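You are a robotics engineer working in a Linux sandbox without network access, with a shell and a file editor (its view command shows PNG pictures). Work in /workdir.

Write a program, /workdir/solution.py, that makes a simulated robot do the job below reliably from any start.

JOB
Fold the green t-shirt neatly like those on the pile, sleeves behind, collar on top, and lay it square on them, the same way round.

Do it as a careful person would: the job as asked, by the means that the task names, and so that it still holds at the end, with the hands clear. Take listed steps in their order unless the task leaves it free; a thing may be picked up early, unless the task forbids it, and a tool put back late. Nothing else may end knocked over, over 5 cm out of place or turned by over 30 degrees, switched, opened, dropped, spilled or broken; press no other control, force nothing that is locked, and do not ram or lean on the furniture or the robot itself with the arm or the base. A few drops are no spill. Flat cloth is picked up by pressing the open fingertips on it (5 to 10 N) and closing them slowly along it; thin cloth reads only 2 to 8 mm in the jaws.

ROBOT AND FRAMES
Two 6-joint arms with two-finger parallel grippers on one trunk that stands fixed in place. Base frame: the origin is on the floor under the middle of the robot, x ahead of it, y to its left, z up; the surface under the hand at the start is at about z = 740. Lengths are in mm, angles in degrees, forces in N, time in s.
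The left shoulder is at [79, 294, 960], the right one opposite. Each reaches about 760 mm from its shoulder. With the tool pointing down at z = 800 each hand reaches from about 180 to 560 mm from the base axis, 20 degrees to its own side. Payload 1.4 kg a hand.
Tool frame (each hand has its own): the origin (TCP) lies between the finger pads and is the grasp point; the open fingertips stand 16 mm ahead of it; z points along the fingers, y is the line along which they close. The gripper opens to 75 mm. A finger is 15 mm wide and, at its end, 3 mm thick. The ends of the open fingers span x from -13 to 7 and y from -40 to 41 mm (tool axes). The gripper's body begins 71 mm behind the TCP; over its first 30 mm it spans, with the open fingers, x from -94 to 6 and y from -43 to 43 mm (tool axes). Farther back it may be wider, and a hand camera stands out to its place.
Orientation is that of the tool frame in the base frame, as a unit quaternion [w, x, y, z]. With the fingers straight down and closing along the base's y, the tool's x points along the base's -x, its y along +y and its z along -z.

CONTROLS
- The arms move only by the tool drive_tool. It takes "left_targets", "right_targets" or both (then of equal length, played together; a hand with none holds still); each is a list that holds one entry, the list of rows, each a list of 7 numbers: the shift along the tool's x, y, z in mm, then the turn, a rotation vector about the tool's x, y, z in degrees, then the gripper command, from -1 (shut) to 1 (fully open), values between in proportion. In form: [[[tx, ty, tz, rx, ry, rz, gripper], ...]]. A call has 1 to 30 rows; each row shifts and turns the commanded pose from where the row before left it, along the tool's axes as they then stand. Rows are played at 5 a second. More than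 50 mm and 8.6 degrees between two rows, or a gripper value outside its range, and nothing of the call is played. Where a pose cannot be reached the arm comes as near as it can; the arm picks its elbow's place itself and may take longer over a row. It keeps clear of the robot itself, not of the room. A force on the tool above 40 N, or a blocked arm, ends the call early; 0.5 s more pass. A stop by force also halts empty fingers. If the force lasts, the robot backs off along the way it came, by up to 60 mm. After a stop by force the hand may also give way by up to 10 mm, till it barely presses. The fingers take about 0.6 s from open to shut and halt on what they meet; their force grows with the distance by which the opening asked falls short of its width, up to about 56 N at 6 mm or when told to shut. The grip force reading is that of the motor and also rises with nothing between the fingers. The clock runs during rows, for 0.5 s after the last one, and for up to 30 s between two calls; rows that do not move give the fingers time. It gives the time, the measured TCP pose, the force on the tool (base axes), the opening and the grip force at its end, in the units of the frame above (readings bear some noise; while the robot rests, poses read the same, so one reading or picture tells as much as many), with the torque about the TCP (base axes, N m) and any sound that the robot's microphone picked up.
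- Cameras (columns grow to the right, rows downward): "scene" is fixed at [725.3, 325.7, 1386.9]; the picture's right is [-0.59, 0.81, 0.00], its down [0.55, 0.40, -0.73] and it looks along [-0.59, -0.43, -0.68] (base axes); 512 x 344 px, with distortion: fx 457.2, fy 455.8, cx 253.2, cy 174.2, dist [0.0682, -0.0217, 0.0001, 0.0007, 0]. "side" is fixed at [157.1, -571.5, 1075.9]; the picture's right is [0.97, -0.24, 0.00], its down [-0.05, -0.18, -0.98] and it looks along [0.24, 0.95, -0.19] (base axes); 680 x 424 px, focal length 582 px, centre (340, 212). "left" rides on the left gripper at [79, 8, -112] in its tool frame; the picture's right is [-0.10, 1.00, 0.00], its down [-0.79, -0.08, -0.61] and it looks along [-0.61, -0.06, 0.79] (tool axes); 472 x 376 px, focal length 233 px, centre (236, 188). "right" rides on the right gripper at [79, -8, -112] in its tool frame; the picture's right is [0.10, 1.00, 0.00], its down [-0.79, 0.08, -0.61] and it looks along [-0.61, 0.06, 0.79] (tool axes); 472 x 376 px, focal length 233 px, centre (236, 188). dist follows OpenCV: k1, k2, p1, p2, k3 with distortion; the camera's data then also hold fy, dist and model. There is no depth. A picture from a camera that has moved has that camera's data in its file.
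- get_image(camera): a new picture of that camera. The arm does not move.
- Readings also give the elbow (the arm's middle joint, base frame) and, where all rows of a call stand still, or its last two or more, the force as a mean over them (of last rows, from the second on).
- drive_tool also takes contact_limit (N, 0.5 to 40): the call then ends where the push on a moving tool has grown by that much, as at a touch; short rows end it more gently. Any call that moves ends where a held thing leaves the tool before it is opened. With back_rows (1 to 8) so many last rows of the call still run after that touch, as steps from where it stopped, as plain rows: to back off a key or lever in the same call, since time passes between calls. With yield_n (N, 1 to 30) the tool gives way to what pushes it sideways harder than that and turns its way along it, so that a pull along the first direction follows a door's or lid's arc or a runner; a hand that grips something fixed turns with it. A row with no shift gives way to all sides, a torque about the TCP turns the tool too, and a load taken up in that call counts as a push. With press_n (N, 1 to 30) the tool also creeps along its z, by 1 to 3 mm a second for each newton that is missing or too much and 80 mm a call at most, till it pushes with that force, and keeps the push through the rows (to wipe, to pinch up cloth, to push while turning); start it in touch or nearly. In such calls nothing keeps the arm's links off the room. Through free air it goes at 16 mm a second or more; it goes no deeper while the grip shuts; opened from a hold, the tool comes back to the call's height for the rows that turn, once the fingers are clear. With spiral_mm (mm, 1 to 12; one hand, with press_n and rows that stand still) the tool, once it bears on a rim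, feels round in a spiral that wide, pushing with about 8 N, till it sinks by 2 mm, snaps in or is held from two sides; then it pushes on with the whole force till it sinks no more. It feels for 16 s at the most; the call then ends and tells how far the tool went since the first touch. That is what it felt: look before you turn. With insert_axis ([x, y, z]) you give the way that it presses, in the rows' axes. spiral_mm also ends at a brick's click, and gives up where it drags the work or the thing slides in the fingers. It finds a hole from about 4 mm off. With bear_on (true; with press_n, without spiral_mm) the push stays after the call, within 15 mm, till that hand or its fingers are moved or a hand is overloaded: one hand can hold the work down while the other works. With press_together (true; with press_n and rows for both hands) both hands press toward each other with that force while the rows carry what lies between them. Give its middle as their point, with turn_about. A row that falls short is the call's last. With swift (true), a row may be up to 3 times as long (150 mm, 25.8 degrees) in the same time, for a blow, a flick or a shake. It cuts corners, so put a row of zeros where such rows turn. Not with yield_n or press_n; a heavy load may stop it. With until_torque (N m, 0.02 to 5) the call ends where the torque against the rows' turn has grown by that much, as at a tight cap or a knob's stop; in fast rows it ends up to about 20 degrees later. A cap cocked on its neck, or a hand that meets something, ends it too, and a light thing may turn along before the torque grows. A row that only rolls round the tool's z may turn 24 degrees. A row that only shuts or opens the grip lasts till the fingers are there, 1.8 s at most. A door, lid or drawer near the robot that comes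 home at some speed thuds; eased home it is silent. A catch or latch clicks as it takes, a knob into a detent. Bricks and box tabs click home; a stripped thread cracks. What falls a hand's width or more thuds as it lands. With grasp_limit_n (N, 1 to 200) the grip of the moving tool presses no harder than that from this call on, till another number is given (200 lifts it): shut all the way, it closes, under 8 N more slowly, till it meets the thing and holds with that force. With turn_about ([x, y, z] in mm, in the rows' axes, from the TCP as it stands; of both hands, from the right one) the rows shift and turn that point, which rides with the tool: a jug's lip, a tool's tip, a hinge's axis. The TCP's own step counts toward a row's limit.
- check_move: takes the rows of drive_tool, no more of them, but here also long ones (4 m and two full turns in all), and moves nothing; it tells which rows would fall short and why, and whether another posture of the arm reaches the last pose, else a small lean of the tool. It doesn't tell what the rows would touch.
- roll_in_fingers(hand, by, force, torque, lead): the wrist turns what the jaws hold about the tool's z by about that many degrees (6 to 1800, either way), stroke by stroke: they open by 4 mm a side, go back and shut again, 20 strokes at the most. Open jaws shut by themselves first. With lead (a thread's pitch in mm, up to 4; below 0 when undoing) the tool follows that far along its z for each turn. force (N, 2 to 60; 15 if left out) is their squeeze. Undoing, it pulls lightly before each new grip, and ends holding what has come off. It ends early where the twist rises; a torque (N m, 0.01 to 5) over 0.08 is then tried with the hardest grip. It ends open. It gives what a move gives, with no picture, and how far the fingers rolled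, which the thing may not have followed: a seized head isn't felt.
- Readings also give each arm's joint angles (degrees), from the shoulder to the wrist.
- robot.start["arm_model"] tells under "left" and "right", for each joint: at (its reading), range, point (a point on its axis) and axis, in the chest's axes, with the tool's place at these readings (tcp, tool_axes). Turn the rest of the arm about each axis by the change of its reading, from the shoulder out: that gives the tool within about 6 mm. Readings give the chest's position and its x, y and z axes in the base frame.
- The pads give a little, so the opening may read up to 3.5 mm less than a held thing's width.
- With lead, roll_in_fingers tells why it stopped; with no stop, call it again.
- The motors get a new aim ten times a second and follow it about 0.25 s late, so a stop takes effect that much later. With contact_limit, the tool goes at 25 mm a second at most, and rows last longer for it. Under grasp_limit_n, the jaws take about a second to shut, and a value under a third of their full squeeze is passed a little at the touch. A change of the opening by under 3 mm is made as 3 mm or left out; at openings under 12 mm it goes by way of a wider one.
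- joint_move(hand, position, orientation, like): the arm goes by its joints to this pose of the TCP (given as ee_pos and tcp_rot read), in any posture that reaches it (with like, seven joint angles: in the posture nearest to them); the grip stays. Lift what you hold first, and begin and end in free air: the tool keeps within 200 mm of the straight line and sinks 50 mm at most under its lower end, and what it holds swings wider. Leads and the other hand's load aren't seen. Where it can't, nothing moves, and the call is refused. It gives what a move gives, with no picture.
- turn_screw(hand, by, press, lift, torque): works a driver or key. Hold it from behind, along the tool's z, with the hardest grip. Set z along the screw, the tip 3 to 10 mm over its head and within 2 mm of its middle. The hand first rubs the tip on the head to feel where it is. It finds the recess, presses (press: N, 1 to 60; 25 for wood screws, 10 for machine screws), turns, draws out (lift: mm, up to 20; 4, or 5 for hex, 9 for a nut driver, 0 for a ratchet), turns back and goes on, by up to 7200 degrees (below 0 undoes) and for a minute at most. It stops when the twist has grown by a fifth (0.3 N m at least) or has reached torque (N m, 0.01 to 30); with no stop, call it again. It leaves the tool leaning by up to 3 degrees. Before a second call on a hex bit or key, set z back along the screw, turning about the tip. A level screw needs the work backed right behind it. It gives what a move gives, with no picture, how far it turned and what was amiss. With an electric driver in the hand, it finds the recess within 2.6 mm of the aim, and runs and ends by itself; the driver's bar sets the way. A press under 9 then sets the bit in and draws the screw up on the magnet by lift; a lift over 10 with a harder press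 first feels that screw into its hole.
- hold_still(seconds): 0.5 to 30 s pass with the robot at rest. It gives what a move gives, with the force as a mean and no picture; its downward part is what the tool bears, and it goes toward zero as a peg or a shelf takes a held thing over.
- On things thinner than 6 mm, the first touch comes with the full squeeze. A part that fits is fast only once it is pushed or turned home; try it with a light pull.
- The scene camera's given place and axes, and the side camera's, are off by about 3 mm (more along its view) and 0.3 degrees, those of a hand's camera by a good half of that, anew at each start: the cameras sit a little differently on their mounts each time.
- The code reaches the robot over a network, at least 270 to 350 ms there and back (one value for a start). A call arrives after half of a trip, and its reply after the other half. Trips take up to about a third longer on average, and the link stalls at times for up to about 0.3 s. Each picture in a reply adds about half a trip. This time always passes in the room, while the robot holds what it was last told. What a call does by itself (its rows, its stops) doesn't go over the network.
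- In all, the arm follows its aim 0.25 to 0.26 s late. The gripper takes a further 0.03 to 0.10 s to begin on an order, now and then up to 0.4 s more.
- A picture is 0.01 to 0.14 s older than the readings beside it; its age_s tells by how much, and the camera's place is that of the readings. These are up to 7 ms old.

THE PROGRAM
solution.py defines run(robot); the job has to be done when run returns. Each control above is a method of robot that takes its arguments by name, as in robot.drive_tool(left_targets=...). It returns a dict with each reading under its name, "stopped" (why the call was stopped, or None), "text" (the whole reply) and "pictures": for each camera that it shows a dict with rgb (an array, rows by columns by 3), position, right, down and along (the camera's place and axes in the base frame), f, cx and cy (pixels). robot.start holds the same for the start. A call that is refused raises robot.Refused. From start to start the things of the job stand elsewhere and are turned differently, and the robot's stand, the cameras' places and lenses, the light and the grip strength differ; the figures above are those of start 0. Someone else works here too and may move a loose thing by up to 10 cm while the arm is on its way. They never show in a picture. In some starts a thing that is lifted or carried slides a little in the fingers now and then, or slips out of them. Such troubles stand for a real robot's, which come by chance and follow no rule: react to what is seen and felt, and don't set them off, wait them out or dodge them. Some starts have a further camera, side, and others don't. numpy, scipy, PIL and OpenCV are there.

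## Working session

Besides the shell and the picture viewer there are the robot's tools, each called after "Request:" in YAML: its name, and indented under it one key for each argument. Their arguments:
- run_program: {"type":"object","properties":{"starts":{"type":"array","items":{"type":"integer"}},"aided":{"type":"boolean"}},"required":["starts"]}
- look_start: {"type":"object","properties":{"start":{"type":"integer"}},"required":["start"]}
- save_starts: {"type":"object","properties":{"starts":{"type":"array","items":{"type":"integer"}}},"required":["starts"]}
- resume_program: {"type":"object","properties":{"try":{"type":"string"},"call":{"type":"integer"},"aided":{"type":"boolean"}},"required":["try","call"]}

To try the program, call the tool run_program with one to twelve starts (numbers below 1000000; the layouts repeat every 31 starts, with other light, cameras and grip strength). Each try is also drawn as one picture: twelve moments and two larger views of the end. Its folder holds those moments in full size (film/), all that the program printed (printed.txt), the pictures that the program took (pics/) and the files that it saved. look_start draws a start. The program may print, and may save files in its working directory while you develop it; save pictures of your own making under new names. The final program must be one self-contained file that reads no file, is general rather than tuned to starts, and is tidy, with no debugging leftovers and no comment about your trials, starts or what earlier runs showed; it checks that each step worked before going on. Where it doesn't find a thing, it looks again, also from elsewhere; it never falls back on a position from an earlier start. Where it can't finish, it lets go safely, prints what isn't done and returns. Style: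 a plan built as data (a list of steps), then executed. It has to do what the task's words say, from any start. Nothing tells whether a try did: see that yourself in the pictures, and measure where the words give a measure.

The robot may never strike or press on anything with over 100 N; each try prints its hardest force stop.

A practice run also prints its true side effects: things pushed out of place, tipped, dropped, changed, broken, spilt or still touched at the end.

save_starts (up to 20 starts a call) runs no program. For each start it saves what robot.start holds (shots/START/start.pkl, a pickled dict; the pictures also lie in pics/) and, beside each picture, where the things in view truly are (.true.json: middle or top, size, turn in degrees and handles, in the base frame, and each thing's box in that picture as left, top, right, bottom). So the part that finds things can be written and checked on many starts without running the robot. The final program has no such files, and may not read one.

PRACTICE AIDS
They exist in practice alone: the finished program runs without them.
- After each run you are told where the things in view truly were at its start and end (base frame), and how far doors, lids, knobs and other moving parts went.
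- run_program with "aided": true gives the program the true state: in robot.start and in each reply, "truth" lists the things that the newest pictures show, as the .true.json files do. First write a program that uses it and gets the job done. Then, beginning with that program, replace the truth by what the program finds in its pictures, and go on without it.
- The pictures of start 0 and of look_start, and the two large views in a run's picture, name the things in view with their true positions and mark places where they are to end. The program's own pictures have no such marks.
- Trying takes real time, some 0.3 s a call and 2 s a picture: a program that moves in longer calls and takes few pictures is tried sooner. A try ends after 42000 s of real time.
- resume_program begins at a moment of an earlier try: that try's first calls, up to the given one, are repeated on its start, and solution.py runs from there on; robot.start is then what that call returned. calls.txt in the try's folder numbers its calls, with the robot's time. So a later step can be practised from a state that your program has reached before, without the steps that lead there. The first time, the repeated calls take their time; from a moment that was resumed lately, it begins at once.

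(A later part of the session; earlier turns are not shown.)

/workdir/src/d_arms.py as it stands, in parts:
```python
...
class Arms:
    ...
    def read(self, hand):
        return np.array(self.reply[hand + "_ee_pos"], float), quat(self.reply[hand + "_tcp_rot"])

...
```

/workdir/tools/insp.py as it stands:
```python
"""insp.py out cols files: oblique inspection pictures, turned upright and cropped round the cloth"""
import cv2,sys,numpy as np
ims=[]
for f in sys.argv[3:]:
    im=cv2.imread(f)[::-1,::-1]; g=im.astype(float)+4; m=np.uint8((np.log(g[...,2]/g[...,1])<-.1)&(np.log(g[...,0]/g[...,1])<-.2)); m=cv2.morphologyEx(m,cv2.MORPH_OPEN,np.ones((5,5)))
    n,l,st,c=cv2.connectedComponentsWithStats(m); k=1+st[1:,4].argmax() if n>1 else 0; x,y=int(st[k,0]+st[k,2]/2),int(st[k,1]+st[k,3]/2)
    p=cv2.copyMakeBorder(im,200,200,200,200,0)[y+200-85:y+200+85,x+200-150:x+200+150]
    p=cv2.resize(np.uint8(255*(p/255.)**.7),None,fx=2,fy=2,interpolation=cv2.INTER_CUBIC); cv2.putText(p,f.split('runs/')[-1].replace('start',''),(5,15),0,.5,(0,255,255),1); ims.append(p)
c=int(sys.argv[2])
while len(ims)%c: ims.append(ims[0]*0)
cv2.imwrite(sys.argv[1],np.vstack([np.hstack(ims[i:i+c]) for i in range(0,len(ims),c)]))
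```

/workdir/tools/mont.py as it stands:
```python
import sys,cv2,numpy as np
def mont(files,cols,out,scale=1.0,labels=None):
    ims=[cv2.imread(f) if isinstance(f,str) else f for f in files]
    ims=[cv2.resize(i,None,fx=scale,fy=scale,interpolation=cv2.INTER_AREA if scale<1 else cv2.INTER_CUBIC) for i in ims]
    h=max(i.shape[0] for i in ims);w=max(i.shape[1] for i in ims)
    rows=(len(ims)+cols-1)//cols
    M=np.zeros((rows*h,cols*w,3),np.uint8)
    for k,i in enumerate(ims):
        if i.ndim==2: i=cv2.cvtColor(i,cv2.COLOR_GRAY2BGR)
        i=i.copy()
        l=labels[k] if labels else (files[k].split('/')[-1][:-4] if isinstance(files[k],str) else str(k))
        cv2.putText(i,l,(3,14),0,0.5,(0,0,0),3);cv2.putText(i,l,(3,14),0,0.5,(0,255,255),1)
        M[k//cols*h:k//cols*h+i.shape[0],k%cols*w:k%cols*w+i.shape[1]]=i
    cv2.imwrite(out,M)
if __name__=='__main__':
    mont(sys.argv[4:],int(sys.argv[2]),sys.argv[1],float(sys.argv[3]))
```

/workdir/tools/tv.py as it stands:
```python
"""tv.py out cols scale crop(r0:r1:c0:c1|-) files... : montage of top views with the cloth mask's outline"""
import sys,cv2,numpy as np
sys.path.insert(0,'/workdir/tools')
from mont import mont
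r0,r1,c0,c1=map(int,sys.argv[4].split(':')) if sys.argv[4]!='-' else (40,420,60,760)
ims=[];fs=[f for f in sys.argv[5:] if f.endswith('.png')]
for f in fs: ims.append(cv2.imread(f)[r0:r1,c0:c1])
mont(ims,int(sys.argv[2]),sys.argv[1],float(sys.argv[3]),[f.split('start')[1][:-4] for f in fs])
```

```bash
cd /workdir && cat src/h_job.py src/i_plan.py
```

```text
# ---------------------------------------------------------------- the job

SURVEY = [[0, 0, 80, 80, 90, 0], [0, 20, 60, 84, 75, -90], [0, 0, 80, 84, 120, -90], [0, 20, 110, 45, 115, -80],
          [-10, 35, 80, 50, 90, 20], [0, 15, 90, 70, 90, 30], [-20, 10, 70, 84, 90, 60], [0, 0, 80, 84, 90, 90],
          [0, 0, 80, 84, 70, 90], [20, 10, 70, 84, 74, 110]]
SWEEP = [{"right": [-50, 0, 95, 84, 80, 100]}, {"right": [-55, 25, 55, 84, 85, 35]}] + [
    {"left": [l, 22, 58, 84, 66, 90 + l], "right": [r, 22, 58, 84, 66, 90 + r]}
    for l, r in ((14, -50), (-8, -30), (-30, -8), (-50, 14))]
ELSEWHERE = [{h: q for h in HANDS} for q in ([-20, 5, 75, 84, 90, 0], [0, 5, 75, 84, 90, 90], [18, 10, 70, 84, 72, 108])]

INSET = 33.                 # the hands hold the cross fold this far inside its ends
# The way of the hands over the pile as they trail the left flap onto it and then fold the shirt over the flap:
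# the rear hand's place to the left of the pile's middle, its height over the top, and the skew of the hands' line.
HANGING = [(130, 490, 11), (-35, 480, 14)]
TRAILING = [(-35, 430, 14), (5, 367, 12), (40, 329, 10), (75, 317, 9), (187, 300, 8), (222, 276, 7.2)]
FOLDING = [(152, 239, 6), (55, 173, 4), (-30, 90, 3), (-95, 36, 2), (-110, 20, 2)]


class Job:
    def __init__(self, robot):
        self.rig = Rig(robot.start)
        self.hands = Hands(robot, self.rig)
        self.views, self.thorough = None, False
        self.pile = self.home = self.staging = self.half = None
        self.pile_z = TABLE_Z + 39

    # ------------------------------------------------------------ looking

    def pictures(self, postures, hands=HANDS):
        views = []
        for goals in postures:
            goals = {h: q for h, q in goals.items() if h in hands}
            self.hands.must(self.hands.posture(goals))
            views += [self.hands.look(h) for h in goals]
        return views

    def top(self, z=TABLE_Z + 3):
        """The table from above; it is looked at anew if anything may have changed."""
        if self.views is None:
            self.views = self.pictures(SWEEP + (ELSEWHERE if self.thorough else []))
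        return TopView(self.views, self.rig.table, z)

    def see_pile(self):
        cloth = self.top(self.pile_z).cloth
        if self.half:
            cloth = cloth & ~footprint(self.half.blob.rim)
        try:
            self.pile = find_pile(cloth, self.pile)
        except Again:
            if not (self.pile and self.pile.still_in(cloth)):
                raise
        return self.pile

    def shirt_in(self, top):
        found = patches(top.cloth & ~footprint(self.pile.outline(16)))
        if not found or found[0].area < 50000:
            raise Again("the shirt is not in sight")
        return found[0]

    def see_shirt(self):
        self.see_pile()
        return self.shirt_in(self.top())

    def read_shirt(self, blob, collar, z):
        """Finds the lettering on a shirt; if no picture shows all of it, a hand goes to look from right above."""
        sign = self.top(z).print_on(blob.mask)
        if len(sign) < 60:
            raise Again("the shirt does not lie face up")
        sign = np.median(sign, axis=0)
        readings = [line for line in (read_lettering(v, sign, z) for v in self.views) if line]
        if not readings:
            spot = sign - 52 * compass(collar)
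            hand = "left" if spot[1] > 0 else "right"
            out = heading(spot - shoulder(hand)[:2])
            yaw = out + wrap(collar - out, 180)
            self.hands.park(*HANDS)
            self.hands.hover({hand: (spot - 15 * compass(yaw), tool(yaw))}, 1., z + 270)
            self.views.append(self.hands.look(hand))
            readings = [read_lettering(self.views[-1], sign, z)]
        if not readings[0]:
            raise Again("the shirt's lettering was not made out")
        return Shirt(blob, readings)

    def approach(self, grasps, opening, z=TABLE_Z + 3, height=20.):
        """Hovers over the places of a grasp and checks there that the cloth still lies as it was seen."""
        before, self.views = self.top(z), None
        idle = [h for h in HANDS if h not in grasps]
        if idle:
            self.hands.park(*idle)
        self.hands.hover(grasps, opening, z + 102)
        hand, (xy, _) = next(iter(grasps.items()))
        view = self.hands.look(hand)
        now = TopView([view], self.rig.table, z)
        changed = before.cloth & ~now.cloth | now.cloth & ~before.covers(view.pose[0] - z * UP, height)
        changed &= now.seen & before.seen & footprint(Frame(xy, 0).box(340, 340))
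        if z < TABLE_Z + 10:
            changed &= ~footprint(self.pile.outline(70))
        elif self.half:
            changed &= self.half.blob.field > 70
        if cv2.erode(np.uint8(changed), disc(6)).sum() > 60:
            raise Again("the cloth has been moved")

    # ------------------------------------------------------------ moving the pile

    def shift_pile(self, goal):
        """Slides the pile to a spot; a short way first, as its top shirt may set off alone."""
        pile = self.see_pile()
        left = pile.local(goal.origin)[1]
        self.slide(pile, Frame(pile.at(0, np.sign(left) * np.clip(abs(left) / 2, 35, 70)), pile.heading))
        self.square_up()
        for _ in range(3):
            self.slide(self.see_pile(), goal)
            self.square_up()
            if np.linalg.norm(self.see_pile().origin - goal.origin) < 45:
                return
        raise Trouble("the pile does not follow the hand")

    def slide(self, pile, goal):
        """Takes the pile along under the open fingertips."""
        hands = self.hands
        # The soft arm trails its aim, in place and in turn.
        beyond = goal.origin + 22 * unit(goal.origin - pile.origin) - [17, 0]
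        way = np.linspace([*pile.origin, pile.heading], [*beyond, goal.heading + .35 * (goal.heading - pile.heading)], 7)
        for lean in range(0, 50, 5):
            axes = [tool(deg, lean) for deg in way[:, 2]]
            if min(slack("right", *tips_at(w[:2], self.pile_z + dz, R)[:2])
                   for w, R in zip(way, axes) for dz in (-28, 40)) > 3:
                break
        self.approach({"right": (pile.origin, axes[0])}, 1., self.pile_z)
        self.home = self.home or pile
        for z in np.arange(self.pile_z - 2, TABLE_Z - 20, -12):
            hands.must(hands.move({"right": [tips_at(pile.origin, dz, axes[0]) for dz in (z + 12, z)]}, 25.))
            if hands.tips("right")[2] - z > 18:
                break
        self.pile_z, self.pile = hands.tips("right")[2], pile.placed(goal)
        hands.must(hands.move({"right": [tips_at(w[:2], self.pile_z - 26, R) for w, R in zip(way, axes)]}, 22.))
        here, R = hands.tips("right")[:2], hands.at("right")[1]
        hands.must(hands.move({"right": [tips_at(here, self.pile_z + dz, R) for dz in (-10, 8, 70)]}))

    def square_up(self):
        """If the pile's top shirt has slid aside on the rest, and a hand reaches that edge, pushes it back flush."""
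        pile = self.see_pile()
        shear = pile.width - self.home.width
        if shear > 14:
            sign = self.top(self.pile_z).print_on(footprint(pile.outline()))
            side = -1 if pile.local(sign)[:, 1].sum() < 0 else 1
            top_shirt = Frame(pile.at(0, side * shear / 2), pile.heading + 90 * (1 - side))
            push = way_of_push(top_shirt, self.home.width, 0, shear + 15)
            if push:
                self.push(*push)

    def push(self, hand, opening, way):
        halfway = way[len(way) // 2][0]
        turned = halfway.heading - way[0][0].heading
        self.views, self.pile = None, self.pile.placed(Frame(halfway.origin, self.pile.heading + turned))
        self.hands.push(hand, opening, way, self.pile_z + 90)

    # ------------------------------------------------------------ steps

    def calibrate(self):
        views = self.pictures([{h: q for h in HANDS} for q in SURVEY] + (ELSEWHERE if self.thorough else []))
        self.views = self.pictures(SWEEP)
        if self.rig.fit(views + self.views + [self.hands.look("scene")]) < .55:
            raise Again("the table's edges were not made out")

    def make_room(self):
        """Slides the pile aside if it stands where the heap has to be drawn to."""
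        shift, shoulder_at = plan_drag(Heap(self.see_shirt()), self.pile, self.rig.table[0])
        if reach("right", shoulder_at) > PINCH_REACH + 5 or np.linalg.norm(shift) < TUG - 15:
            room = self.pile.outline()[:, 1].min() - self.rig.table[2]
            self.shift_pile(Frame(self.pile.at(0, -min(room - 20, 130)), self.pile.heading))

    def draw_heap_near(self):
        """Drags the heap by its tip, once in any case."""
        for least in (TUG, 0):
            heap = Heap(self.see_shirt())
            shift, _ = plan_drag(heap, self.pile, self.rig.table[0], least)
            if np.linalg.norm(shift) < 25 or not least and reach("right", heap.shoulder) < PINCH_REACH:
                break
            xy = heap.tip + 20 * compass(heap.axis)
            grasp = {"right": (xy, pinch_axes("right", xy, heap.axis - 76))}
            self.approach(grasp, .8, height=60.)
            self.hands.pinch(grasp)
            self.hands.haul({"right": [(*xy, 774), (*(xy + shift + 12 * unit(shift)), 774)]})
            self.hands.release("right")
        if reach("right", Heap(self.see_shirt()).shoulder) > FULL_REACH:
            raise Again("the heap's shoulder is out of reach")

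    def spread(self):
        """Hangs the shirt by one side, from shoulder and hem, and lays it out face up."""
        hands, heap = self.hands, Heap(self.see_shirt())
        xy = Frame(heap.shoulder, heap.shoulder_out).at(-20, -18)
        grasp = {"right": (xy, pinch_axes("right", xy, heap.shoulder_out))}
        twist = {"right": wrap(yaw_of(grasp["right"][1]) - heap.shoulder_out, 180)}
        self.approach(grasp, .6, height=60.)
        hands.pinch(grasp)

        def hem_grasp(corner):
            inside = corner - 22 * compass(heap.hem_out)
            return {"left": (inside, pinch_axes("left", inside, heap.hem_out - 180))}

        grasp = hem_grasp(heap.hem)
        aside = plan_aside(hands.aim("right"), heap, grasp["left"])
        hands.haul({"right": [(*xy, 816), aside]})
        hands.hover(grasp, .3)
        close_up = patches(TopView([hands.look("left")], self.rig.table).cloth)
        if close_up and abs(close_up[0].outside(heap.hem[None])[0]) < 25:
            grasp = hem_grasp(close_up[0].extreme(heap.hem_out, heap.hem, 35))
        twist["left"] = wrap(yaw_of(grasp["left"][1]) - heap.hem_out, 180)
        hands.pinch(grasp)

        y = max(self.pile.outline()[:, 1].max() + 375, min(90, self.rig.table[3] - 350))
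        hands.haul({"right": [(aside[0], aside[1] - 40, 965), (420, y - 245, 1036, twist["right"])],
                    "left": [(*grasp["left"][0], 835), (420, y + 245, 1036, twist["left"])]})
        span = hands.stretch((420, y, 1036), 570, 720, twist) + 5
        hands.haul_pair([(392, y, 1284), (287, y, 1272)], span, twist)
        hands.haul_pair([(280, y, 1188), (385, y, 1066), (588, y, 867), (690, y, 810), (738, y, 795)], span, twist)
        hands.release(*HANDS)

    def see_body(self):
        body = self.read_shirt(self.see_shirt(), -90, TABLE_Z + 5)
        if (abs(wrap(body.heading + 90)) > 30 or body.room(0, 0, 180) < HEM - 70
                or min(body.room(CREASE, 0, deg) for deg in (90, -90)) < SIDE):
            raise Again("the shirt does not lie spread out")
        return body

    def straighten(self):
        """Slides the spread shirt nearer by its near side; that pulls it square and rolls its far side out."""
        hands, body = self.hands, self.see_body()
        corner = body.blob.extreme(body.heading - 135, body.at(-HEM, -SEAM), 150)
        places = {"left": corner + spin(body.heading) @ [45, 26],
                  "right": body.at(min(150, body.room(0, 25 - SEAM, 0) - 45), 20 - SEAM)}
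        grasps = {h: (xy, pinch_axes(h, xy, 0, 360)) for h, xy in places.items()}
        self.approach(grasps, .3)
        x = max(NEAREST_X, self.rig.table[0] + 18)
        hands.wipe(grasps, {h: (x, xy[1] + SIGN[h] * 10) for h, xy in places.items()})

    def fold_across(self):
        """Lifts the shirt by its middle, so that the hem falls behind, and lays it down with the collar away."""
        hands, body = self.hands, self.see_body()
        self.staging = plan_staging(self.home or self.pile, self.rig.table)
        fold = halved_at(self.staging, self.rig.table[0])
        near = body.at(CREASE, INSET - min(body.room(CREASE, 0, -90), SEAM))
        wanted = min(body.room(CREASE, 0, 90), SEAM) - INSET
        far = next(xy for xy in (body.at(CREASE, wanted - less) for less in range(0, 400, 5))
                   if reach("left", xy) < PINCH_REACH + 20)
        grasps = {h: (xy, pinch_axes(h, xy, body.heading + 90, 360)) for h, xy in (("right", near), ("left", far))}
        twist = {h: yaw_of(R) - body.heading for h, (_, R) in grasps.items()}
        self.approach({"right": grasps["right"]}, .6)
        hands.pinch({"right": grasps["right"]}, 2.4)
        hands.join("left", grasps["left"], .6, least=2.4)

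        middle, span = (near + far) / 2, np.linalg.norm(far - near)
        raised = (445, middle[1], 890, body.heading + 22)
        hands.haul_pair([(*middle, 785, body.heading + 3), raised], span + 10, twist)
        span = hands.stretch(raised, span + 30, span + 120, twist)

        def over_fold(ahead, z):
            return (*fold.at(ahead, span / 2 + INSET - SEAM - 15), z, fold.heading)

        hands.haul_pair([(455, 140, 1050, -55), (490, 170, 1130, -38), (560, 200, 1160, -22), over_fold(375, 1160)],
                        span, twist)
        hands.haul_pair([over_fold(340, 1078), over_fold(60, 792), over_fold(20, 762)], span, twist)
        hands.release(*HANDS, opening=0.)

    def see_half(self):
        half = self.read_shirt(self.see_shirt(), self.staging.heading, TABLE_Z + 9)
        if abs(wrap(half.heading)) > 50 or max(abs(half.room(0, left, 180) + CREASE) for left in (-SIDE, 0)) > 45:
            raise Again("the shirt does not lie folded in half")
        self.half = half

    def fetch_pile(self):
        self.shift_pile(self.staging)

    def fold_sides(self):
        """Lifts the halved shirt by its right fold line, so that flap and sleeve fall behind,
        lays its left flap on the pile and folds the rest over it."""
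        self.see_half()
        hands, pile, half = self.hands, self.pile, self.half
        below, beside_neck = half.room(0, -SIDE, 180), .7 * half.neck() - SIDE
        over_hem = np.clip(HEM - 2 * below - 34, SHOULDER - 22, half.room(0, beside_neck, 0) - 25)
        places = {"left": half.at(16 - below, -SIDE), "right": half.at(over_hem, beside_neck)}
        grasps = {h: (xy, pinch_axes(h, xy, half.heading, 360)) for h, xy in places.items()}
        twist = {h: yaw_of(R) - half.heading - 90 for h, (_, R) in grasps.items()}
        self.approach({"left": grasps["left"]}, 1.)
        hands.pinch({"left": grasps["left"]}, 4.5)
        hands.join("right", grasps["right"], 1., least=4.5, onward=-8 * compass(half.heading))
        self.half = None

        middle, span = (places["left"] + places["right"]) / 2, np.linalg.norm(places["left"] - places["right"])
        raised = (410, middle[1] + 20, 935, half.heading + 85)
        hands.haul_pair([(*middle, 805, half.heading + 90), raised], span + 5, twist)
        span = hands.stretch(raised, span + 25, span + 110, twist) - 4
        back = 14 - (below + PEAK) / 2

        def over_pile(left, height, skew):
            line = min(pile.heading - skew, -10 - skew if skew > 10 else 90)        # high up, the arms need more room
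            return (*(pile.at(back, left) + span / 2 * compass(line)), self.pile_z + height, line + 90)

        hands.haul_pair([(405, middle[1], 1195, half.heading + 85)] + [over_pile(*way) for way in HANGING], span, twist)
        for stretch in (TRAILING, FOLDING):
            hands.haul_pair([over_pile(*way) for way in stretch], span, twist, 30.)
        self.pile_z += 14
        hands.release(*HANDS)

    def smooth(self):
        """Strokes out the tuft that the left hand's pinch leaves at the rear corner."""
        pile, self.views = self.pile, None
        self.hands.park("left")
        self.hands.stroke("right", pile.at(-135, -60), pile.at(-135, -155), self.pile_z + 13, tool(pile.heading - 90))

    def see_stack(self):
        pile, top = self.pile, self.top(self.pile_z)
        stack = next(blob for blob in patches(top.cloth) if blob.outside(pile.origin[None])[0] < 0)
        self.see_pile()
        shirt = self.read_shirt(stack, pile.heading, self.pile_z + 11)
        if (np.percentile(outside_box(stack.rim, pile, pile.length, pile.width), 97) > 32
                or abs(wrap(shirt.heading - pile.heading)) > 12 or abs(pile.local(shirt.origin)[1]) > 30):
            raise Again("the shirt does not lie square on the pile")

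    def return_pile(self):
        """Pushes the pile back to its place by its left edge, in stages with a look after each."""
        for _ in range(10 if self.home else 0):
            push = plan_push(self.see_pile(), self.home)
            if not push:
                break
            self.push(*push)

    def see_home(self):
        if self.home:
            pile = self.see_pile()
            if np.linalg.norm(pile.origin - self.home.origin) > 45 or abs(wrap(pile.heading - self.home.heading)) > 27:
                raise Again("the pile stands off its place")

    def let_go(self):
        """Lays down whatever is still held, and takes both hands away."""
        hands = self.hands
        hands.lay_down(self.pile_z + 50)
        low = [h for h in HANDS if hands.at(h)[0][2] < self.pile_z + 50]
        if low:
            hands.carry({h: [hands.tips(h) + 25 * UP, hands.tips(h) + 110 * UP] for h in low}, grip=1.)
        hands.park(*HANDS)


# ---------------------------------------------------------------- the plan

# Each step: what it is for, how it is done, and how it is checked.
PLAN = [
    ("calibrate arms and cameras on the table's edges", Job.calibrate, Job.see_shirt),
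    ("make room beside the heap", Job.make_room, None),
    ("bring the heap within reach", Job.draw_heap_near, None),
    ("spread the shirt out", Job.spread, Job.see_body),
    ("pull it straight", Job.straighten, Job.see_body),
    ("fold the hem behind", Job.fold_across, Job.see_half),
    ("bring the pile within reach", Job.fetch_pile, None),
    ("fold the sides and sleeves behind, onto the pile", Job.fold_sides, None),
    ("smooth it", Job.smooth, Job.see_stack),
]
# Each of these lists is begun even when the one before has broken off.
RESTORING = [
    ("free the hands", Job.let_go, None),
    ("put the pile back in its place", Job.return_pile, Job.see_home),
]
LEAVING = [
    ("take the hands away", Job.let_go, None),
]


def attempt(job, action):
    """Runs an action; if it asks for a new look, it gets one from more places, twice at most."""
    for retry in range(3):
        try:
            return action(job)
        except Again:
            if retry == 2:
                raise
            job.let_go()
            job.views, job.thorough = None, True


def execute(job, steps):
    """Returns True if every step was done and passed its check."""
    for k, (purpose, *actions) in enumerate(steps):
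        try:
            for action in filter(None, actions):
                job.thorough = False
                attempt(job, action)
        except (Trouble, job.hands.robot.Refused) as trouble:
            print("Not done: %s (%s)." % ("; ".join(step[0] for step in steps[k:]), trouble))
            job.views = None
            return False
    return True


def run(robot):
    job = Job(robot)
    if all([execute(job, steps) for steps in (PLAN, RESTORING, LEAVING)]):
        print("The shirt is folded and lies on the pile.")
```

```bash
cd /workdir && cat src/dev.py tools/build.sh
```

```text
# ---- development tracer
import os, re, time, glob, pickle, signal, traceback
class Watchdog(BaseException): pass
def _bark(*a): raise Watchdog()
DRY = os.getcwd().startswith('/tmp/dry'); _T0 = time.time(); WALL = 14000; LAST = 99; FIRST = None; SNAP = True; BEFORE = True
START = int((re.findall(r'start(\d+)', os.getcwd()) or [-1])[-1])
np.set_printoptions(precision=1, suppress=True, linewidth=200)
_log = open('log.txt', 'a'); _calls = [0]; _n = [0]; STEP = ['']; NOTE = []; TRUTH = {}
def log(*a): print(*a, file=_log, flush=True)
def note(*a): log('#', *a); NOTE.append(' '.join(map(str, a)))
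def rnd(x): return np.round(np.asarray(x, float)).astype(int).tolist()
class Counting:
    def __init__(s, r): s._r = r; s.start = r.start; s.Refused = r.Refused
    def __getattr__(s, k):
        f = getattr(s._r, k)
        def g(**kw):
            if time.time() - _T0 > WALL: raise Watchdog()
            _calls[0] += 1; r = f(**kw); s.clock = r.get('clock', getattr(s, 'clock', 0))
            if k == 'get_image':
                for t in r.get('truth') or []:
                    key = t['name'] + ('' if 'own_corners' in t else str(round(t['centre'][2] / 20)))
                    if TRUTH.get(key) != {a: b for a, b in t.items() if a != 'box'}: TRUTH[key] = {a: b for a, b in t.items() if a != 'box'}; open('truth.txt', 'a').write(repr((_calls[0], STEP[0], key, TRUTH[key])) + '\n')
            return r
        return g
_play = Arms.play
def _traced(self, paths, **kw):
    n = max(map(len, paths.values())); g = lambda h, i: (paths[h][min(i, len(paths[h]) - 1)] if h in paths else self.sent[h])[:2]
    c = min(float(clearance('left', *g('left', i), skeleton('right', *g('right', i)))) for i in range(n)); sl = min(float(slack(h, *w[:2])) for h in paths for w in paths[h])
    low = min(w[0][2] for p in paths.values() for w in p); x = min(w[0][0] for p in paths.values() for w in p)
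    self0 = {h: self.sent[h][0][2] for h in paths}
    t = time.time(); want = {h: p[-1] for h, p in paths.items()}; ok = _play(self, paths, **kw)
    odd = [l for l in self.reply['text'].split('\n') if l and not l.startswith(('left_', 'right_', 'chest', 'clock')) and 'joints allow' not in l and not l.startswith('stops so far')]
    log('c%d %.0fs r%.0f n%d' % (_calls[0], self.reply['clock'], time.time() - t, n), [o[:130] for o in odd] or '', 'NEAR %d' % c if c < 152 else '', 'SLACK %.0f' % sl if sl < -.5 else '', 'LOWX %d' % x if x < 228 and low < 900 else '', 'DIP %d' % low if kw.get('swift') and low < min(min(self0[h], want[h][0][2]) for h in paths) - 5 and low < 900 else '',
        *['| %s %s l%d e%s F%s g%.1f' % (h[0], rnd(self.at(h)[0]), np.degrees(np.arccos(-self.at(h)[1][2, 2])), rnd(self.read(h)[0] - want[h][0]), rnd(self.force(h)), self.gap(h)) for h in paths] if low < 1000 or not kw.get('swift') else [])
    if odd and not DRY: NOTE.append('c%d %s' % (_calls[0], odd[0][:70]))
    return ok
Arms.play = _traced
_haul = Hands.haul
def _snapped(self, tracks, *a, **k):
    try: _haul(self, tracks, *a, **k)
    finally:
        if SNAP and not DRY and len(tracks) == 2 and (self.at('left')[0][2] > 1060 or STEP[0] == 'fold_sides' and (self.at('left')[0][1] < -150 or self.at('left')[0][2] > 1000)):
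            for cam in ('scene', 'side')[:1 + (STEP[0] == 'fold_sides')]:
                try: cv2.imwrite('snap%03d_%s_%s.png' % (_calls[0], STEP[0], cam), np.asarray(self.robot.get_image(camera=cam)['pictures'][cam]['rgb'])[..., 2::-1])
                except self.robot.Refused: pass
Hands.haul = _snapped
def paint(views, z=TABLE_Z + 3):
    T = TopView; rows, cols = np.indices(T.SHAPE, dtype=np.float32); grid = np.stack([T.X0 - T.CELL * rows, T.Y0 - T.CELL * cols, np.full_like(rows, z)], -1)
    colour = np.zeros(T.SHAPE + (3,), np.float32); total = np.zeros(T.SHAPE, np.float32)
    for v in views:
        uv = v.project(grid); w, g, y = v.classes(); inner = cv2.distanceTransform(np.pad(np.uint8(v.unblocked()), 1), cv2.DIST_L2, 3)[1:-1, 1:-1]
        L = cv2.remap(np.dstack([w | g | y, np.minimum(inner / 10, 1)]).astype(np.float32), uv, None, cv2.INTER_LINEAR)
        ray = grid - np.float32(v.pose[0]); far = np.linalg.norm(ray, axis=-1); weight = L[..., 1] * (np.abs(ray[..., 2]) / far) ** 6 * (2.2 * v.f[0] / far) ** 2
        level = np.median(v.rgb[w], axis=0) if w.sum() > 500 else np.median(v.rgb, axis=(0, 1))
        rgb = cv2.remap(v.rgb, uv, None, cv2.INTER_CUBIC) * np.float32([190, 150, 105] / (level + 1))
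        sharp = np.float32(weight ** 6 * (.02 + ndi.maximum_filter(L[..., 0], 9)) ** 3); colour += rgb * sharp[..., None]; total += sharp
    return np.ascontiguousarray(np.uint8(np.clip(colour / (total[..., None] + 1e-30), 0, 255))[..., ::-1])
_pictures = Job.pictures; _pending = []
def flush(job):
    for name, V in _pending:
        z = job.pile_z if name.endswith(('fold_sides', 'smooth', 'return_pile')) else TABLE_Z + 3
        cv2.imwrite(name + '.png', paint(V, z)); top = TopView(V, job.rig.table, z)
        np.savez_compressed(name, cloth=top.cloth, print=top.print, seen=top.seen, calls=[v.call for v in V])
    _pending.clear()
def _kept(self, postures, hands=HANDS):
    V = _pictures(self, postures, hands)
    if len(V) < 18 and not DRY:
        _pending.append(('top%02d_%s' % (_n[0], STEP[0]), V)); _n[0] += 1
    return V
Job.pictures = _kept
_look = Arms.look
def _numbered(self, cam): v = _look(self, cam); v.call = _calls[0]; return v
Arms.look = _numbered
def inspect(job, tag):
    h, p = job.hands, job.pile
    for name, hand, azs in (('L', 'left', (-75, -60, -45)), ('R', 'right', (75, 60, 45, 30))):
        C = [(p.origin - d * compass(az), z, tool(az + flip, lean, az)) for az in azs for d, z in ((300, 880), (260, 900)) for flip, lean in ((180, 75), (0, 48))]
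        c = next((c for c in C if c[0][0] > 245 and min(slack(hand, *tips_at(c[0], c[1] + dz, c[2])[:2]) for dz in (0, 70)) > 3), None)
        if c is None: continue
        h.park(*HANDS); h.hover({hand: (c[0], c[2])}, 1., c[1] + 70); h.move({hand: [tips_at(*c)]}); v = h.look(hand); h.move({hand: [tips_at(c[0], c[1] + 70, c[2])]})
        if not DRY: cv2.imwrite('insp_%s_%s.png' % (tag, name), v.rgb[..., ::-1])
    h.park(*HANDS)
def packet():
    if DRY or 'green t-shirt' not in TRUTH: return ''
    hi, sh = TRUTH['folded green t-shirt38'], TRUTH['green t-shirt']; F = Frame(hi['centre'][:2], hi['yaw'] + 90)
    c = F.local(np.array(sh['corners'])[:, :2]); c = c[np.argsort(np.arctan2(c[:, 1], c[:, 0]))]
    return ('top%.0f %s n%s' % (sh['top_z'], rnd(c), rnd(F.local(np.array(sh['neck'][:2]))))).replace(', ', ',')
def brief(o): return '%s %.0f L%.0f W%.0f neck%.0f fill%.2f' % (rnd(o.origin), o.heading, o.length, o.width, o.neck, o.fill)
def watch(cls, name, tell):
    f = getattr(cls, name)
    def g(self, *a, **k):
        r = f(self, *a, **k); tell(self, r, *a); return r
    g.__name__ = name; setattr(cls, name, g)
    for steps in (PLAN, RESTORING, LEAVING): steps[:] = [tuple(g if x is f else x for x in s) for s in steps]
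watch(Job, 'see_pile', lambda j, r: log('pile', brief(r)))
watch(Shirt, '__init__', lambda b, r, blob, lines: log('shirt', rnd(b.origin), '%.1f' % b.heading, 'n%d' % len(lines), 'neck', b.neck(), 'sides', [b.room(CREASE + 20, 0, d) for d in (-90, 90)], 'back', [b.room(0, l, 180) for l in (-SIDE, 0, SIDE)], 'front', [b.room(0, l, 0) for l in (-SIDE, -76, 0, 76, SIDE)]))
watch(Heap, '__init__', lambda h, r, blob: log('heap', rnd([h.tip, h.shoulder, h.hem]), round(h.axis), 'reach', round(reach('right', h.shoulder)), 'area', round(blob.area)))
watch(Hands, 'stretch', lambda h, r, *a: note('span', round(r)))
watch(Hands, 'pinch', lambda h, r, g, *a: log('pinched', [(k, rnd(v[0]), round(yaw_of(v[1])), rnd(h.tips(k)[:2] - v[0]), h.gap(k)) for k, v in g.items()]))
watch(Rig, 'fit', lambda g, r, *a: log('fit %.2f' % r, g.x))
_plan_push = plan_push
def plan_push(pile, home):
    r = _plan_push(pile, home)
    if r: log('push', r[0], r[1], 'e', round(r[2][0][0].local(r[2][0][1][:2])[0]), 'to', rnd(r[2][-1][0].origin), round(r[2][-1][0].heading), 'home', rnd(home.origin), round(home.heading))
    return r
_attempt = attempt
def attempt(job, action):
    def traced(j):
        try: return action(j)
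        except Trouble as e: note(action.__name__, type(e).__name__, e); raise
    if not action.__name__.startswith('see_'): STEP[0] = action.__name__; log('==', STEP[0])
    try: return _attempt(job, traced)
    finally: flush(job)
def pack(o): return (type(o).__name__, {k: pack(v) for k, v in o.__dict__.items()}) if isinstance(o, (Frame, Blob)) else o
def unpack(o):
    if isinstance(o, tuple) and o[0] in ('Frame', 'Oblong', 'Shirt', 'Blob'):
        r = object.__new__(globals()[o[0]]); r.__dict__.update({k: unpack(v) for k, v in o[1].items()}); return r
    return o
def save(job, k):
    h = job.hands
    pickle.dump(dict(k=k, call=_calls[0], clock=h.robot.clock, n=_n[0], rig=job.rig.__dict__, sent=h.sent, grip=h.grip, reply={k: v for k, v in h.reply.items() if k != 'pictures'},
                     job={k: pack(v) for k, v in job.__dict__.items() if k not in ('rig', 'hands', 'views')}), open('step%d.pkl' % k, 'wb'))
    pickle.dump(job.rig.__dict__, open('rig.pkl', 'wb')); log('CHECKPOINT', k, 'call', _calls[0], 'wall', int(time.time() - _T0))
def restore(robot):
    for f in sorted(glob.glob('/workdir/runs/*_start%d/step*.pkl' % START))[::-1]:
        s = pickle.load(open(f, 'rb'))
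        if -.25 < robot.start['clock'] - s['clock'] < 2.5: break
    else: raise SystemExit('no checkpoint')
    job = Job.__new__(Job); job.rig = Rig.__new__(Rig); job.rig.__dict__.update(s['rig']); robot.start = s['reply']; job.hands = Hands(robot, job.rig)
    job.hands.sent, job.hands.grip, job.views = s['sent'], s['grip'], None; job.__dict__.update({k: unpack(v) for k, v in s['job'].items()})
    _calls[0], _n[0] = s['call'], s['n']; robot.clock = s['clock']; log('resumed', f); return job, s['k']
def run(robot):
    try: signal.signal(signal.SIGPROF, _bark); signal.setitimer(signal.ITIMER_PROF, 500, 5)
    except Exception as e: log('no watchdog', e)
    try:
        robot = Counting(robot); job, first = restore(robot) if robot.start['clock'] > 1 else (Job(robot), 0)
        for k, step in list(enumerate(PLAN))[first:LAST]:
            ok = execute(job, [step])
            if not ok: execute(job, LEAVING)
            if step[1].__name__ == 'fold_sides' and job.half is None and BEFORE: job.see_pile(); flush(job); note(packet()); job.hands.park(*HANDS)
            if step[1].__name__ == 'smooth': inspect(job, 'a'); note(packet())
            if not ok: break
            save(job, k + 1)
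            if step[1].__name__ == 'smooth': note('stack', brief(job.pile))
            if step[1].__name__ == 'fold_across': note('staging', rnd(job.staging.origin), job.staging.heading)
        if LAST > len(PLAN):
            execute(job, RESTORING); execute(job, LEAVING)
        if job.home: note('home', rnd(job.pile.origin - job.home.origin), round(job.pile.heading - job.home.heading))
    except BaseException:
        log(traceback.format_exc()); print(traceback.format_exc()[-400:])
    finally:
        try: signal.setitimer(signal.ITIMER_PROF, 0)
        except Exception: pass
    log('wall', int(time.time() - _T0)); print('; '.join(NOTE)[-420:])
#!/bin/bash
# build.sh final | build.sh 'python lines for the dev build' [exp file]
cd /workdir
if [ "$1" = final ]; then cat src/[a-z]_*.py > solution.py; else (cat src/[a-z]_*.py src/dev.py; echo "$1"; [ -n "$2" ] && cat "$2") > solution.py; fi
python3 -m py_compile solution.py
```

```bash
cd /workdir && python3 tools/fin.py runs/051* ; ls runs/051_start770; grep -E "^shirt|pinched|span" runs/051_start770/log.txt; grep -E "^shirt" runs/051_start769/log.txt; cat tools/fin.py
```

```text
751 fold L [137, 139, 142, 147, 148] R [142, 144, 148, 148, 147] rear [195, 186, 176] front [162, 179, 189, 165] 
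751 smoo L [137, 140, 143, 145, 146] R [144, 150, 151, 148, 145] rear [195, 186, 181] front [162, 177, 189, 165] text [-79, -6] +3
757 fold L [141, 143, 147, 148, 148] R [145, 141, 143, 145, 144] rear [203, 193, 192] front [153, 170, 169, 157] 
757 smoo L [141, 143, 147, 146, 148] R [147, 151, 145, 147, 144] rear [203, 193, 194] front [153, 172, 171, 157] text [-90, -4] -1
758 fold L [138, 137, 139, 143, 148] R [149, 143, 138, 140, 137] rear [183, 173, 169] front [162, 175, 183, 160] 
758 smoo L [136, 138, 141, 143, 146] R [149, 145, 136, 140, 137] rear [184, 173, 171] front [161, 175, 183, 162] text [-77, -1] +4
763 fold L [140, 139, 137, 138, 138] R [147, 149, 144, 141, 137] rear [202, 186, 184] front [148, 165, 177, 156] 
763 smoo L [138, 138, 137, 138, 138] R [146, 151, 148, 143, 139] rear [202, 188, 185] front [148, 165, 177, 158] text [-91, -7] +6
765 fold L [140, 141, 141, 144, 145] R [147, 139, 142, 143, 137] rear [194, 185, 180] front [147, 164, 172, 160] 
765 smoo L [140, 141, 141, 144, 145] R [147, 149, 147, 145, 137] rear [193, 187, 180] front [149, 164, 172, 159] text [-91, -9] +3
769 fold L [140, 139, 143, 140, 138] R [148, 141, 145, 144, 142] rear [176, 174, 179] front [159, 181, 187, 172] 
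769 smoo L [140, 139, 143, 140, 138] R [148, 153, 147, 145, 142] rear [178, 174, 175] front [159, 180, 187, 172] text [-80, -8] +2
770 fold L [141, 140, 142, 145, 146] R [141, 139, 142, 141, 142] rear [194, 184, 169] front [165, 178, 185, 172] 
770 smoo L [139, 142, 142, 144, 144] R [146, 146, 144, 143, 142] rear [194, 184, 172] front [165, 178, 185, 172] text [-79, -4] +4
773 fold L [142, 142, 139, 137, 138] R [145, 147, 146, 145, 142] rear [179, 183, 173] front [155, 171, 176, 161] 
773 smoo L [144, 144, 139, 137, 138] R [149, 151, 146, 145, 142] rear [179, 184, 173] front [153, 169, 174, 160] text [-89, -5] +1
fold_sides [140, 140, 141, 143, 144, 146, 143, 144, 143, 141, 191, 183, 178, 156, 173, 180, 163]
smooth [139, 141, 142, 142, 143, 147, 150, 146, 144, 141, 191, 184, 179, 156, 172, 180, 163]
calls.txt
film
film.png
insp_a_L.png
insp_a_R.png
log.txt
pics
printed.txt
rig.pkl
snap083_spread_scene.png
snap136_fold_across_scene.png
snap223_fold_sides_scene.png
snap224_fold_sides_side.png
snap226_fold_sides_scene.png
snap227_fold_sides_side.png
snap229_fold_sides_scene.png
snap230_fold_sides_side.png
solution.py
step1.pkl
step2.pkl
step3.pkl
step4.pkl
step5.pkl
step6.pkl
step7.pkl
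step8.pkl
step9.pkl
top00_calibrate.npz
top00_calibrate.png
top01_draw_heap_near.npz
top01_draw_heap_near.png
top02_spread.npz
top02_spread.png
top03_straighten.npz
top03_straighten.png
top04_fold_across.npz
top04_fold_across.png
top05_fetch_pile.npz
top05_fetch_pile.png
top06_fetch_pile.npz
top06_fetch_pile.png
top07_fold_sides.npz
top07_fold_sides.png
top08_smooth.npz
top08_smooth.png
top09_return_pile.npz
top09_return_pile.png
top10_return_pile.npz
top10_return_pile.png
top11_return_pile.npz
top11_return_pile.png
top12_return_pile.npz
top12_return_pile.png
truth.txt
pinched [('right', [445, -302], 3, [2, 8], 6.3)]
pinched [('right', [584, -34], 15, [5, 2], 4.8)]
pinched [('left', [379, -41], -43, [0, -5], 8.1)]
# span 535
shirt [562, -10] -92.9 n2 neck -22 sides [239.0, 185.0] back [403.0, 400.0, 394.0] front [206.0, 196.0, 184.0, 182.0, 179.0]
shirt [562, -10] -92.9 n2 neck -22 sides [239.0, 185.0] back [403.0, 400.0, 394.0] front [206.0, 196.0, 184.0, 182.0, 179.0]
shirt [465, 10] -85.2 n2 neck 8 sides [238.0, 233.0] back [412.0, 411.0, 410.0] front [211.0, 210.0, 195.0, 191.0, 191.0]
shirt [465, 10] -85.2 n2 neck 8 sides [238.0, 233.0] back [412.0, 411.0, 410.0] front [211.0, 210.0, 195.0, 191.0, 191.0]
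pinched [('right', [253, 81], 5, [0, -1], 6.3)]
pinched [('left', [657, 116], 5, [5, 0], 3.3)]
# span 433
shirt [382, 262] -23.0 n1 neck -18 sides [239.0, 179.0] back [96.0, 99.0, 98.0] front [234.0, 251.0, 249.0, 256.0, 240.0]
shirt [382, 262] -23.0 n1 neck -18 sides [239.0, 179.0] back [96.0, 98.0, 97.0] front [234.0, 251.0, 250.0, 256.0, 240.0]
pinched [('left', [257, 171], -23, [-1, -3], 4.8)]
pinched [('right', [497, 55], -23, [9, 5], 6.9)]
# span 300
shirt [386, -201] -12.3 n1 neck -2 sides [138.0, 148.0] back [91.0, 104.0, 106.0] front [219.0, 259.0, 245.0, 261.0, 228.0]
shirt [562, -12] -92.7 n2 neck -18 sides [237.0, 182.0] back [403.0, 397.0, 384.0] front [218.0, 211.0, 198.0, 195.0, 186.0]
shirt [562, -12] -92.7 n2 neck -18 sides [237.0, 182.0] back [403.0, 397.0, 384.0] front [218.0, 211.0, 198.0, 195.0, 186.0]
shirt [465, 6] -85.8 n2 neck 8 sides [238.0, 234.0] back [412.0, 412.0, 411.0] front [223.0, 222.0, 210.0, 206.0, 194.0]
shirt [465, 6] -85.8 n2 neck 8 sides [238.0, 234.0] back [412.0, 412.0, 411.0] front [223.0, 222.0, 210.0, 206.0, 194.0]
shirt [383, 303] -20.0 n1 neck -8 sides [235.0, 243.0] back [98.0, 93.0, 86.0] front [242.0, 268.0, 257.0, 266.0, 243.0]
shirt [383, 303] -19.9 n1 neck -6 sides [233.0, 243.0] back [98.0, 93.0, 85.0] front [240.0, 267.0, 257.0, 266.0, 244.0]
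shirt [357, -175] -6.4 n1 neck -4 sides [137.0, 150.0] back [87.0, 95.0, 88.0] front [235.0, 264.0, 250.0, 257.0, 230.0]
"""outline of the stack against the bare pile's pose: left/right extents at several places, rear, front, lettering"""
import sys,re,glob,numpy as np
from scipy import ndimage as ndi
def rot(a): c,s=np.cos(np.radians(a)),np.sin(np.radians(a)); return np.array([[c,-s],[s,c]])
A={}
for d in sys.argv[1:]:
    L=open(d+'/log.txt').read(); s=L[L.index('== fold_sides'):]; m=re.search(r'pile \[(\d+), (-?\d+)\] (\S+)',s); o=np.array([int(m[1]),int(m[2])]); h=float(m[3])
    for step in ('fetch_pile','fold_sides','smooth'):
        F=sorted(glob.glob(d+'/top*_%s.npz'%step))
        if not F: continue
        c=np.load(F[-1])['cloth']
        def ext(a,l,da,dl):
            t=np.arange(260.); P=o+np.c_[a+da*t,l+dl*t]@rot(h).T; v=ndi.map_coordinates(c*1.,[(960-P[:,0])/2,(760-P[:,1])/2],order=1); return int(np.argmax(v<.5))
        r=[[ext(a,0,0,s_) for a in(-150,-100,-30,40,110)] for s_ in(1,-1)]+[[ext(0,l,-1,0) for l in(110,0,-110)],[max(ext(0,l,1,0) for l in R) for R in (range(110,135,4),range(40,105,3),range(-105,-40,3),range(-135,-110,4))]]
        t=''
        if step=='smooth':
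            m=re.search(r'shirt \[(\d+), (-?\d+)\] (\S+)',s[s.index('== smooth'):])
            if m: t='text %s %+.0f'%(np.round((np.array([int(m[1]),int(m[2])])-o)@rot(h)).astype(int).tolist(),float(m[3])-h)
        if step!='fetch_pile': print(d[-3:],step[:4],'L',r[0],'R',r[1],'rear',r[2],'front',r[3],t); A.setdefault(step,[]).append(sum(r,[]))
for k,v in A.items(): print(k,np.round(np.mean(v,0)).astype(int).tolist())
```

```bash
cd /workdir && python3 tools/tv.py v/a.png 4 1.0 60:400:70:450 $(for d in runs/051*; do ls $d/top*_fetch_pile.png|tail -1; done)
```

```text
(no output)
```

View /workdir/v/a.png

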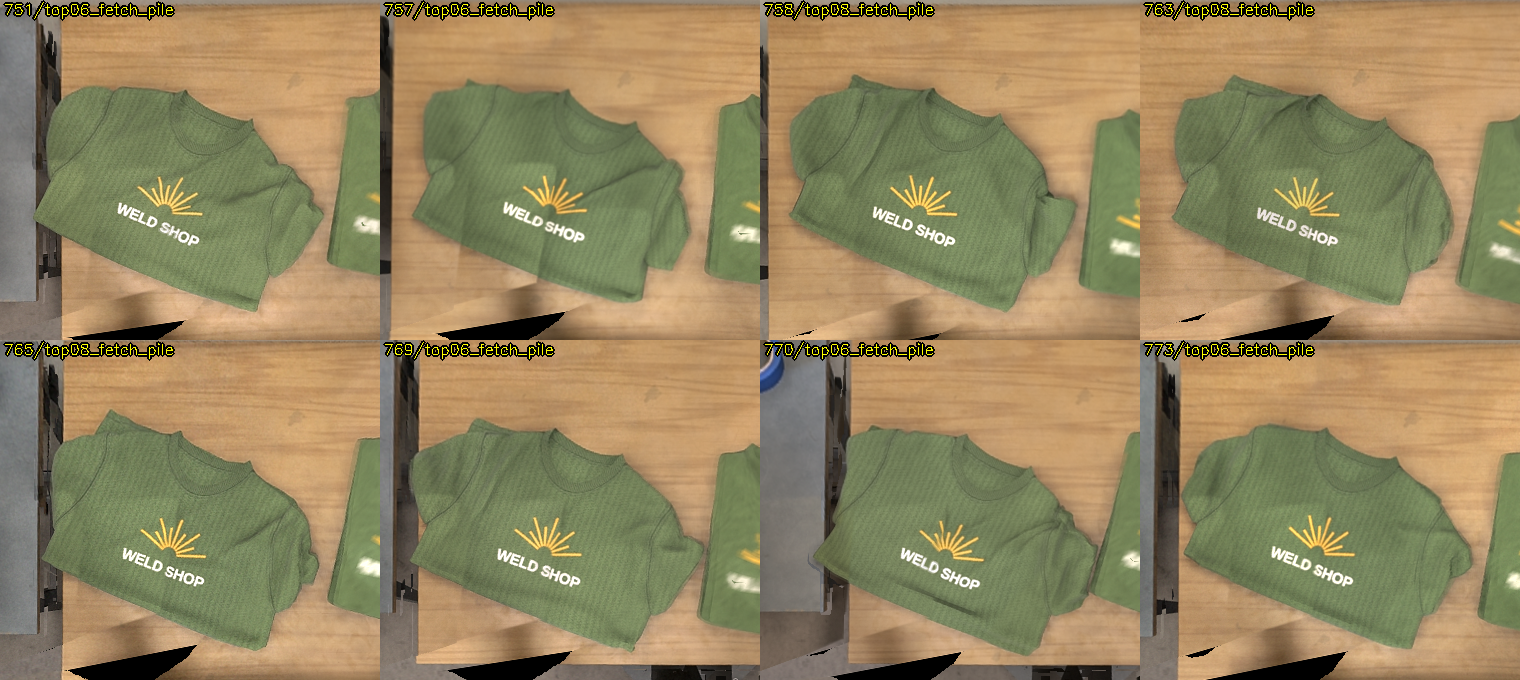

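```bash
cd /workdir && python3 tools/insp.py v/b.png 2 runs/051_start770/insp_a_*.png runs/051_start769/insp_a_*.png; python3 tools/tv.py v/c.png 3 2.0 110:360:500:770 $(for d in runs/051_start770 runs/051_start763 runs/051_start758; do ls $d/top*_return_pile.png|tail -1; done)
```

```text
(no output)
```

View /workdir/v/b.png

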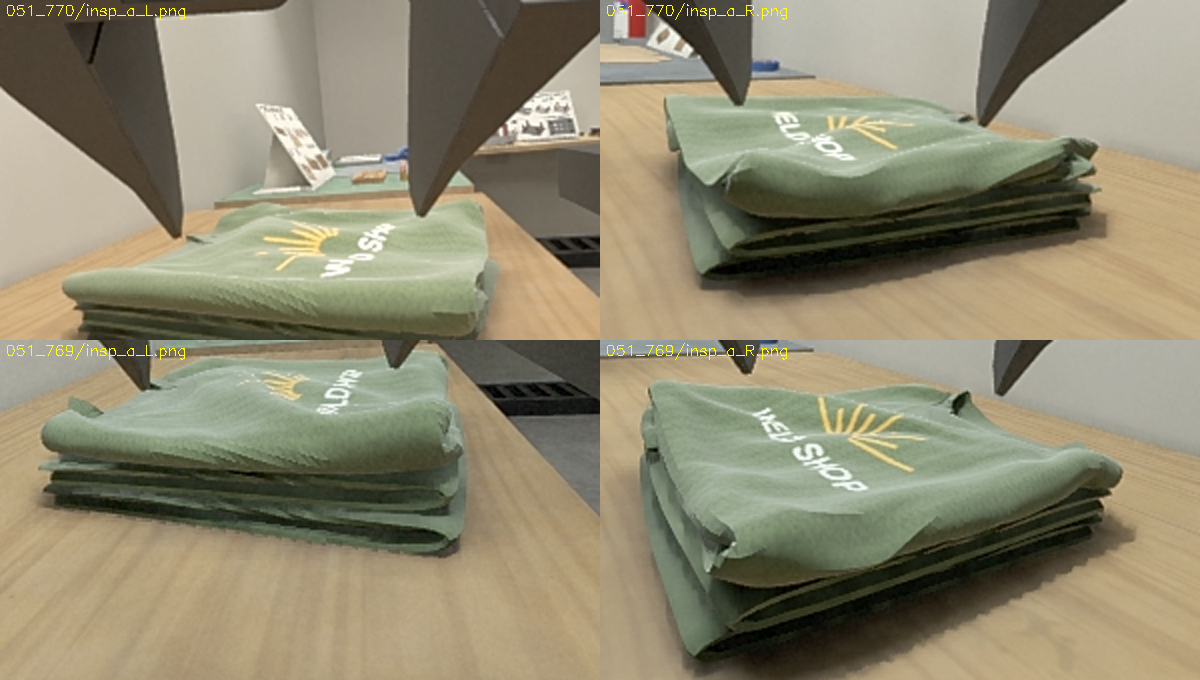

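View /workdir/v/c.png

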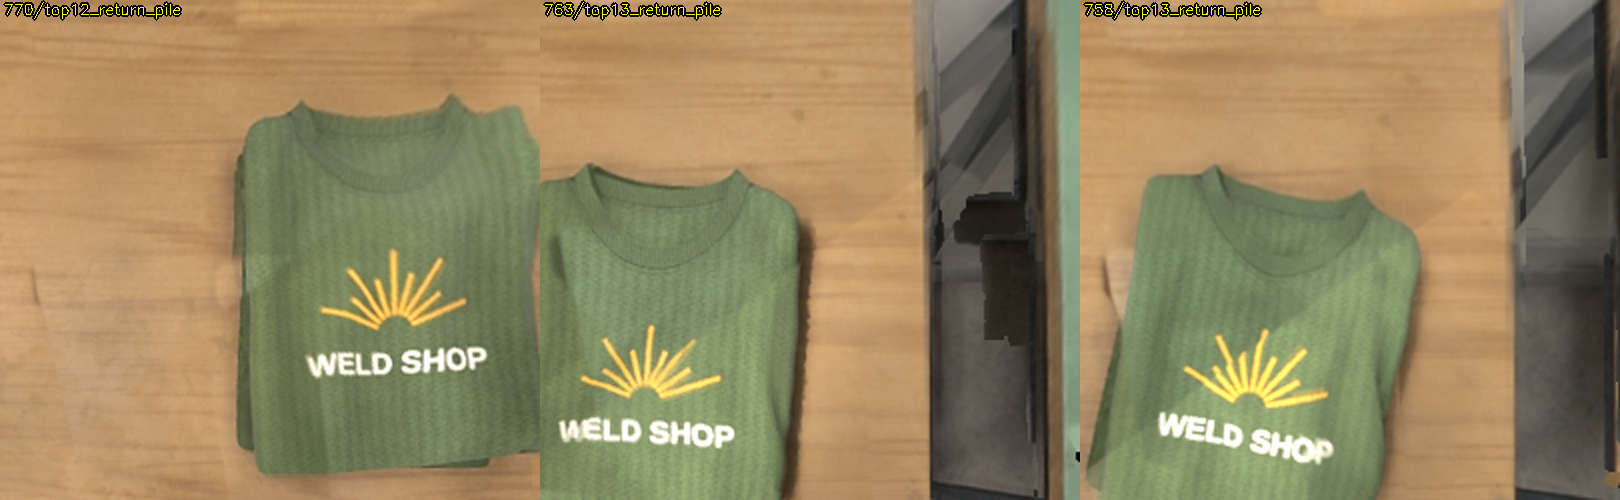

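```bash
cd /workdir && cat tools/sub.py | head -20; cat src/[a-z]_*.py > /tmp/all.py; awk 'length>120 {print FILENAME": "FNR": "length}' src/[a-z]_*.py; python3 - <<'E'
import re,ast
s=open('/tmp/all.py').read()
t=ast.parse(s)
names=set()
for n in ast.walk(t):
    if isinstance(n,(ast.FunctionDef,ast.ClassDef)): names.add(n.name)
    if isinstance(n,ast.Attribute) and isinstance(n.ctx,ast.Store): names.add(n.attr)
    if isinstance(n,ast.Name) and isinstance(n.ctx,ast.Store): names.add(n.id)
loads=set()
for n in ast.walk(t):
    if isinstance(n,ast.Attribute) and isinstance(n.ctx,ast.Load): loads.add(n.attr)
    if isinstance(n,ast.Name) and isinstance(n.ctx,ast.Load): loads.add(n.id)
print(names-loads)
al={n.attr for n in ast.walk(t) if isinstance(n,ast.Attribute) and isinstance(n.ctx,ast.Load)}
st={n.attr for n in ast.walk(t) if isinstance(n,ast.Attribute) and isinstance(n.ctx,ast.Store)}
print(st-al)
for c in t.body:
    if isinstance(c,ast.ClassDef):
        print([f.name for f in c.body if isinstance(f,ast.FunctionDef) and f.name not in al and f.name!='__init__'],end='')
E
python3 -m pyflakes /tmp/all.py 2>&1 | head; df -h /workdir | tail -1
```

```text
def sub(f,*pairs):
    s=open(f).read()
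    for a,b in pairs:
        assert a in s,(f,a);s=s.replace(a,b)
    open(f,'w').write(s)
src/a_kin.py: 126: 121
src/d_arms.py: 31: 124
src/e_cloth.py: 5: 122
src/e_cloth.py: 195: 121
src/g_routes.py: 16: 124
src/g_routes.py: 46: 129
src/g_routes.py: 86: 122
src/h_job.py: 11: 121
src/h_job.py: 125: 121
{'force', 'purpose', 'run', '_'}
{'back'}
[][][][][]['force'][][][][][][][]
python3.13: No module named pyflakes
/dev/vda        252G  3.7G   78G   5% /
```

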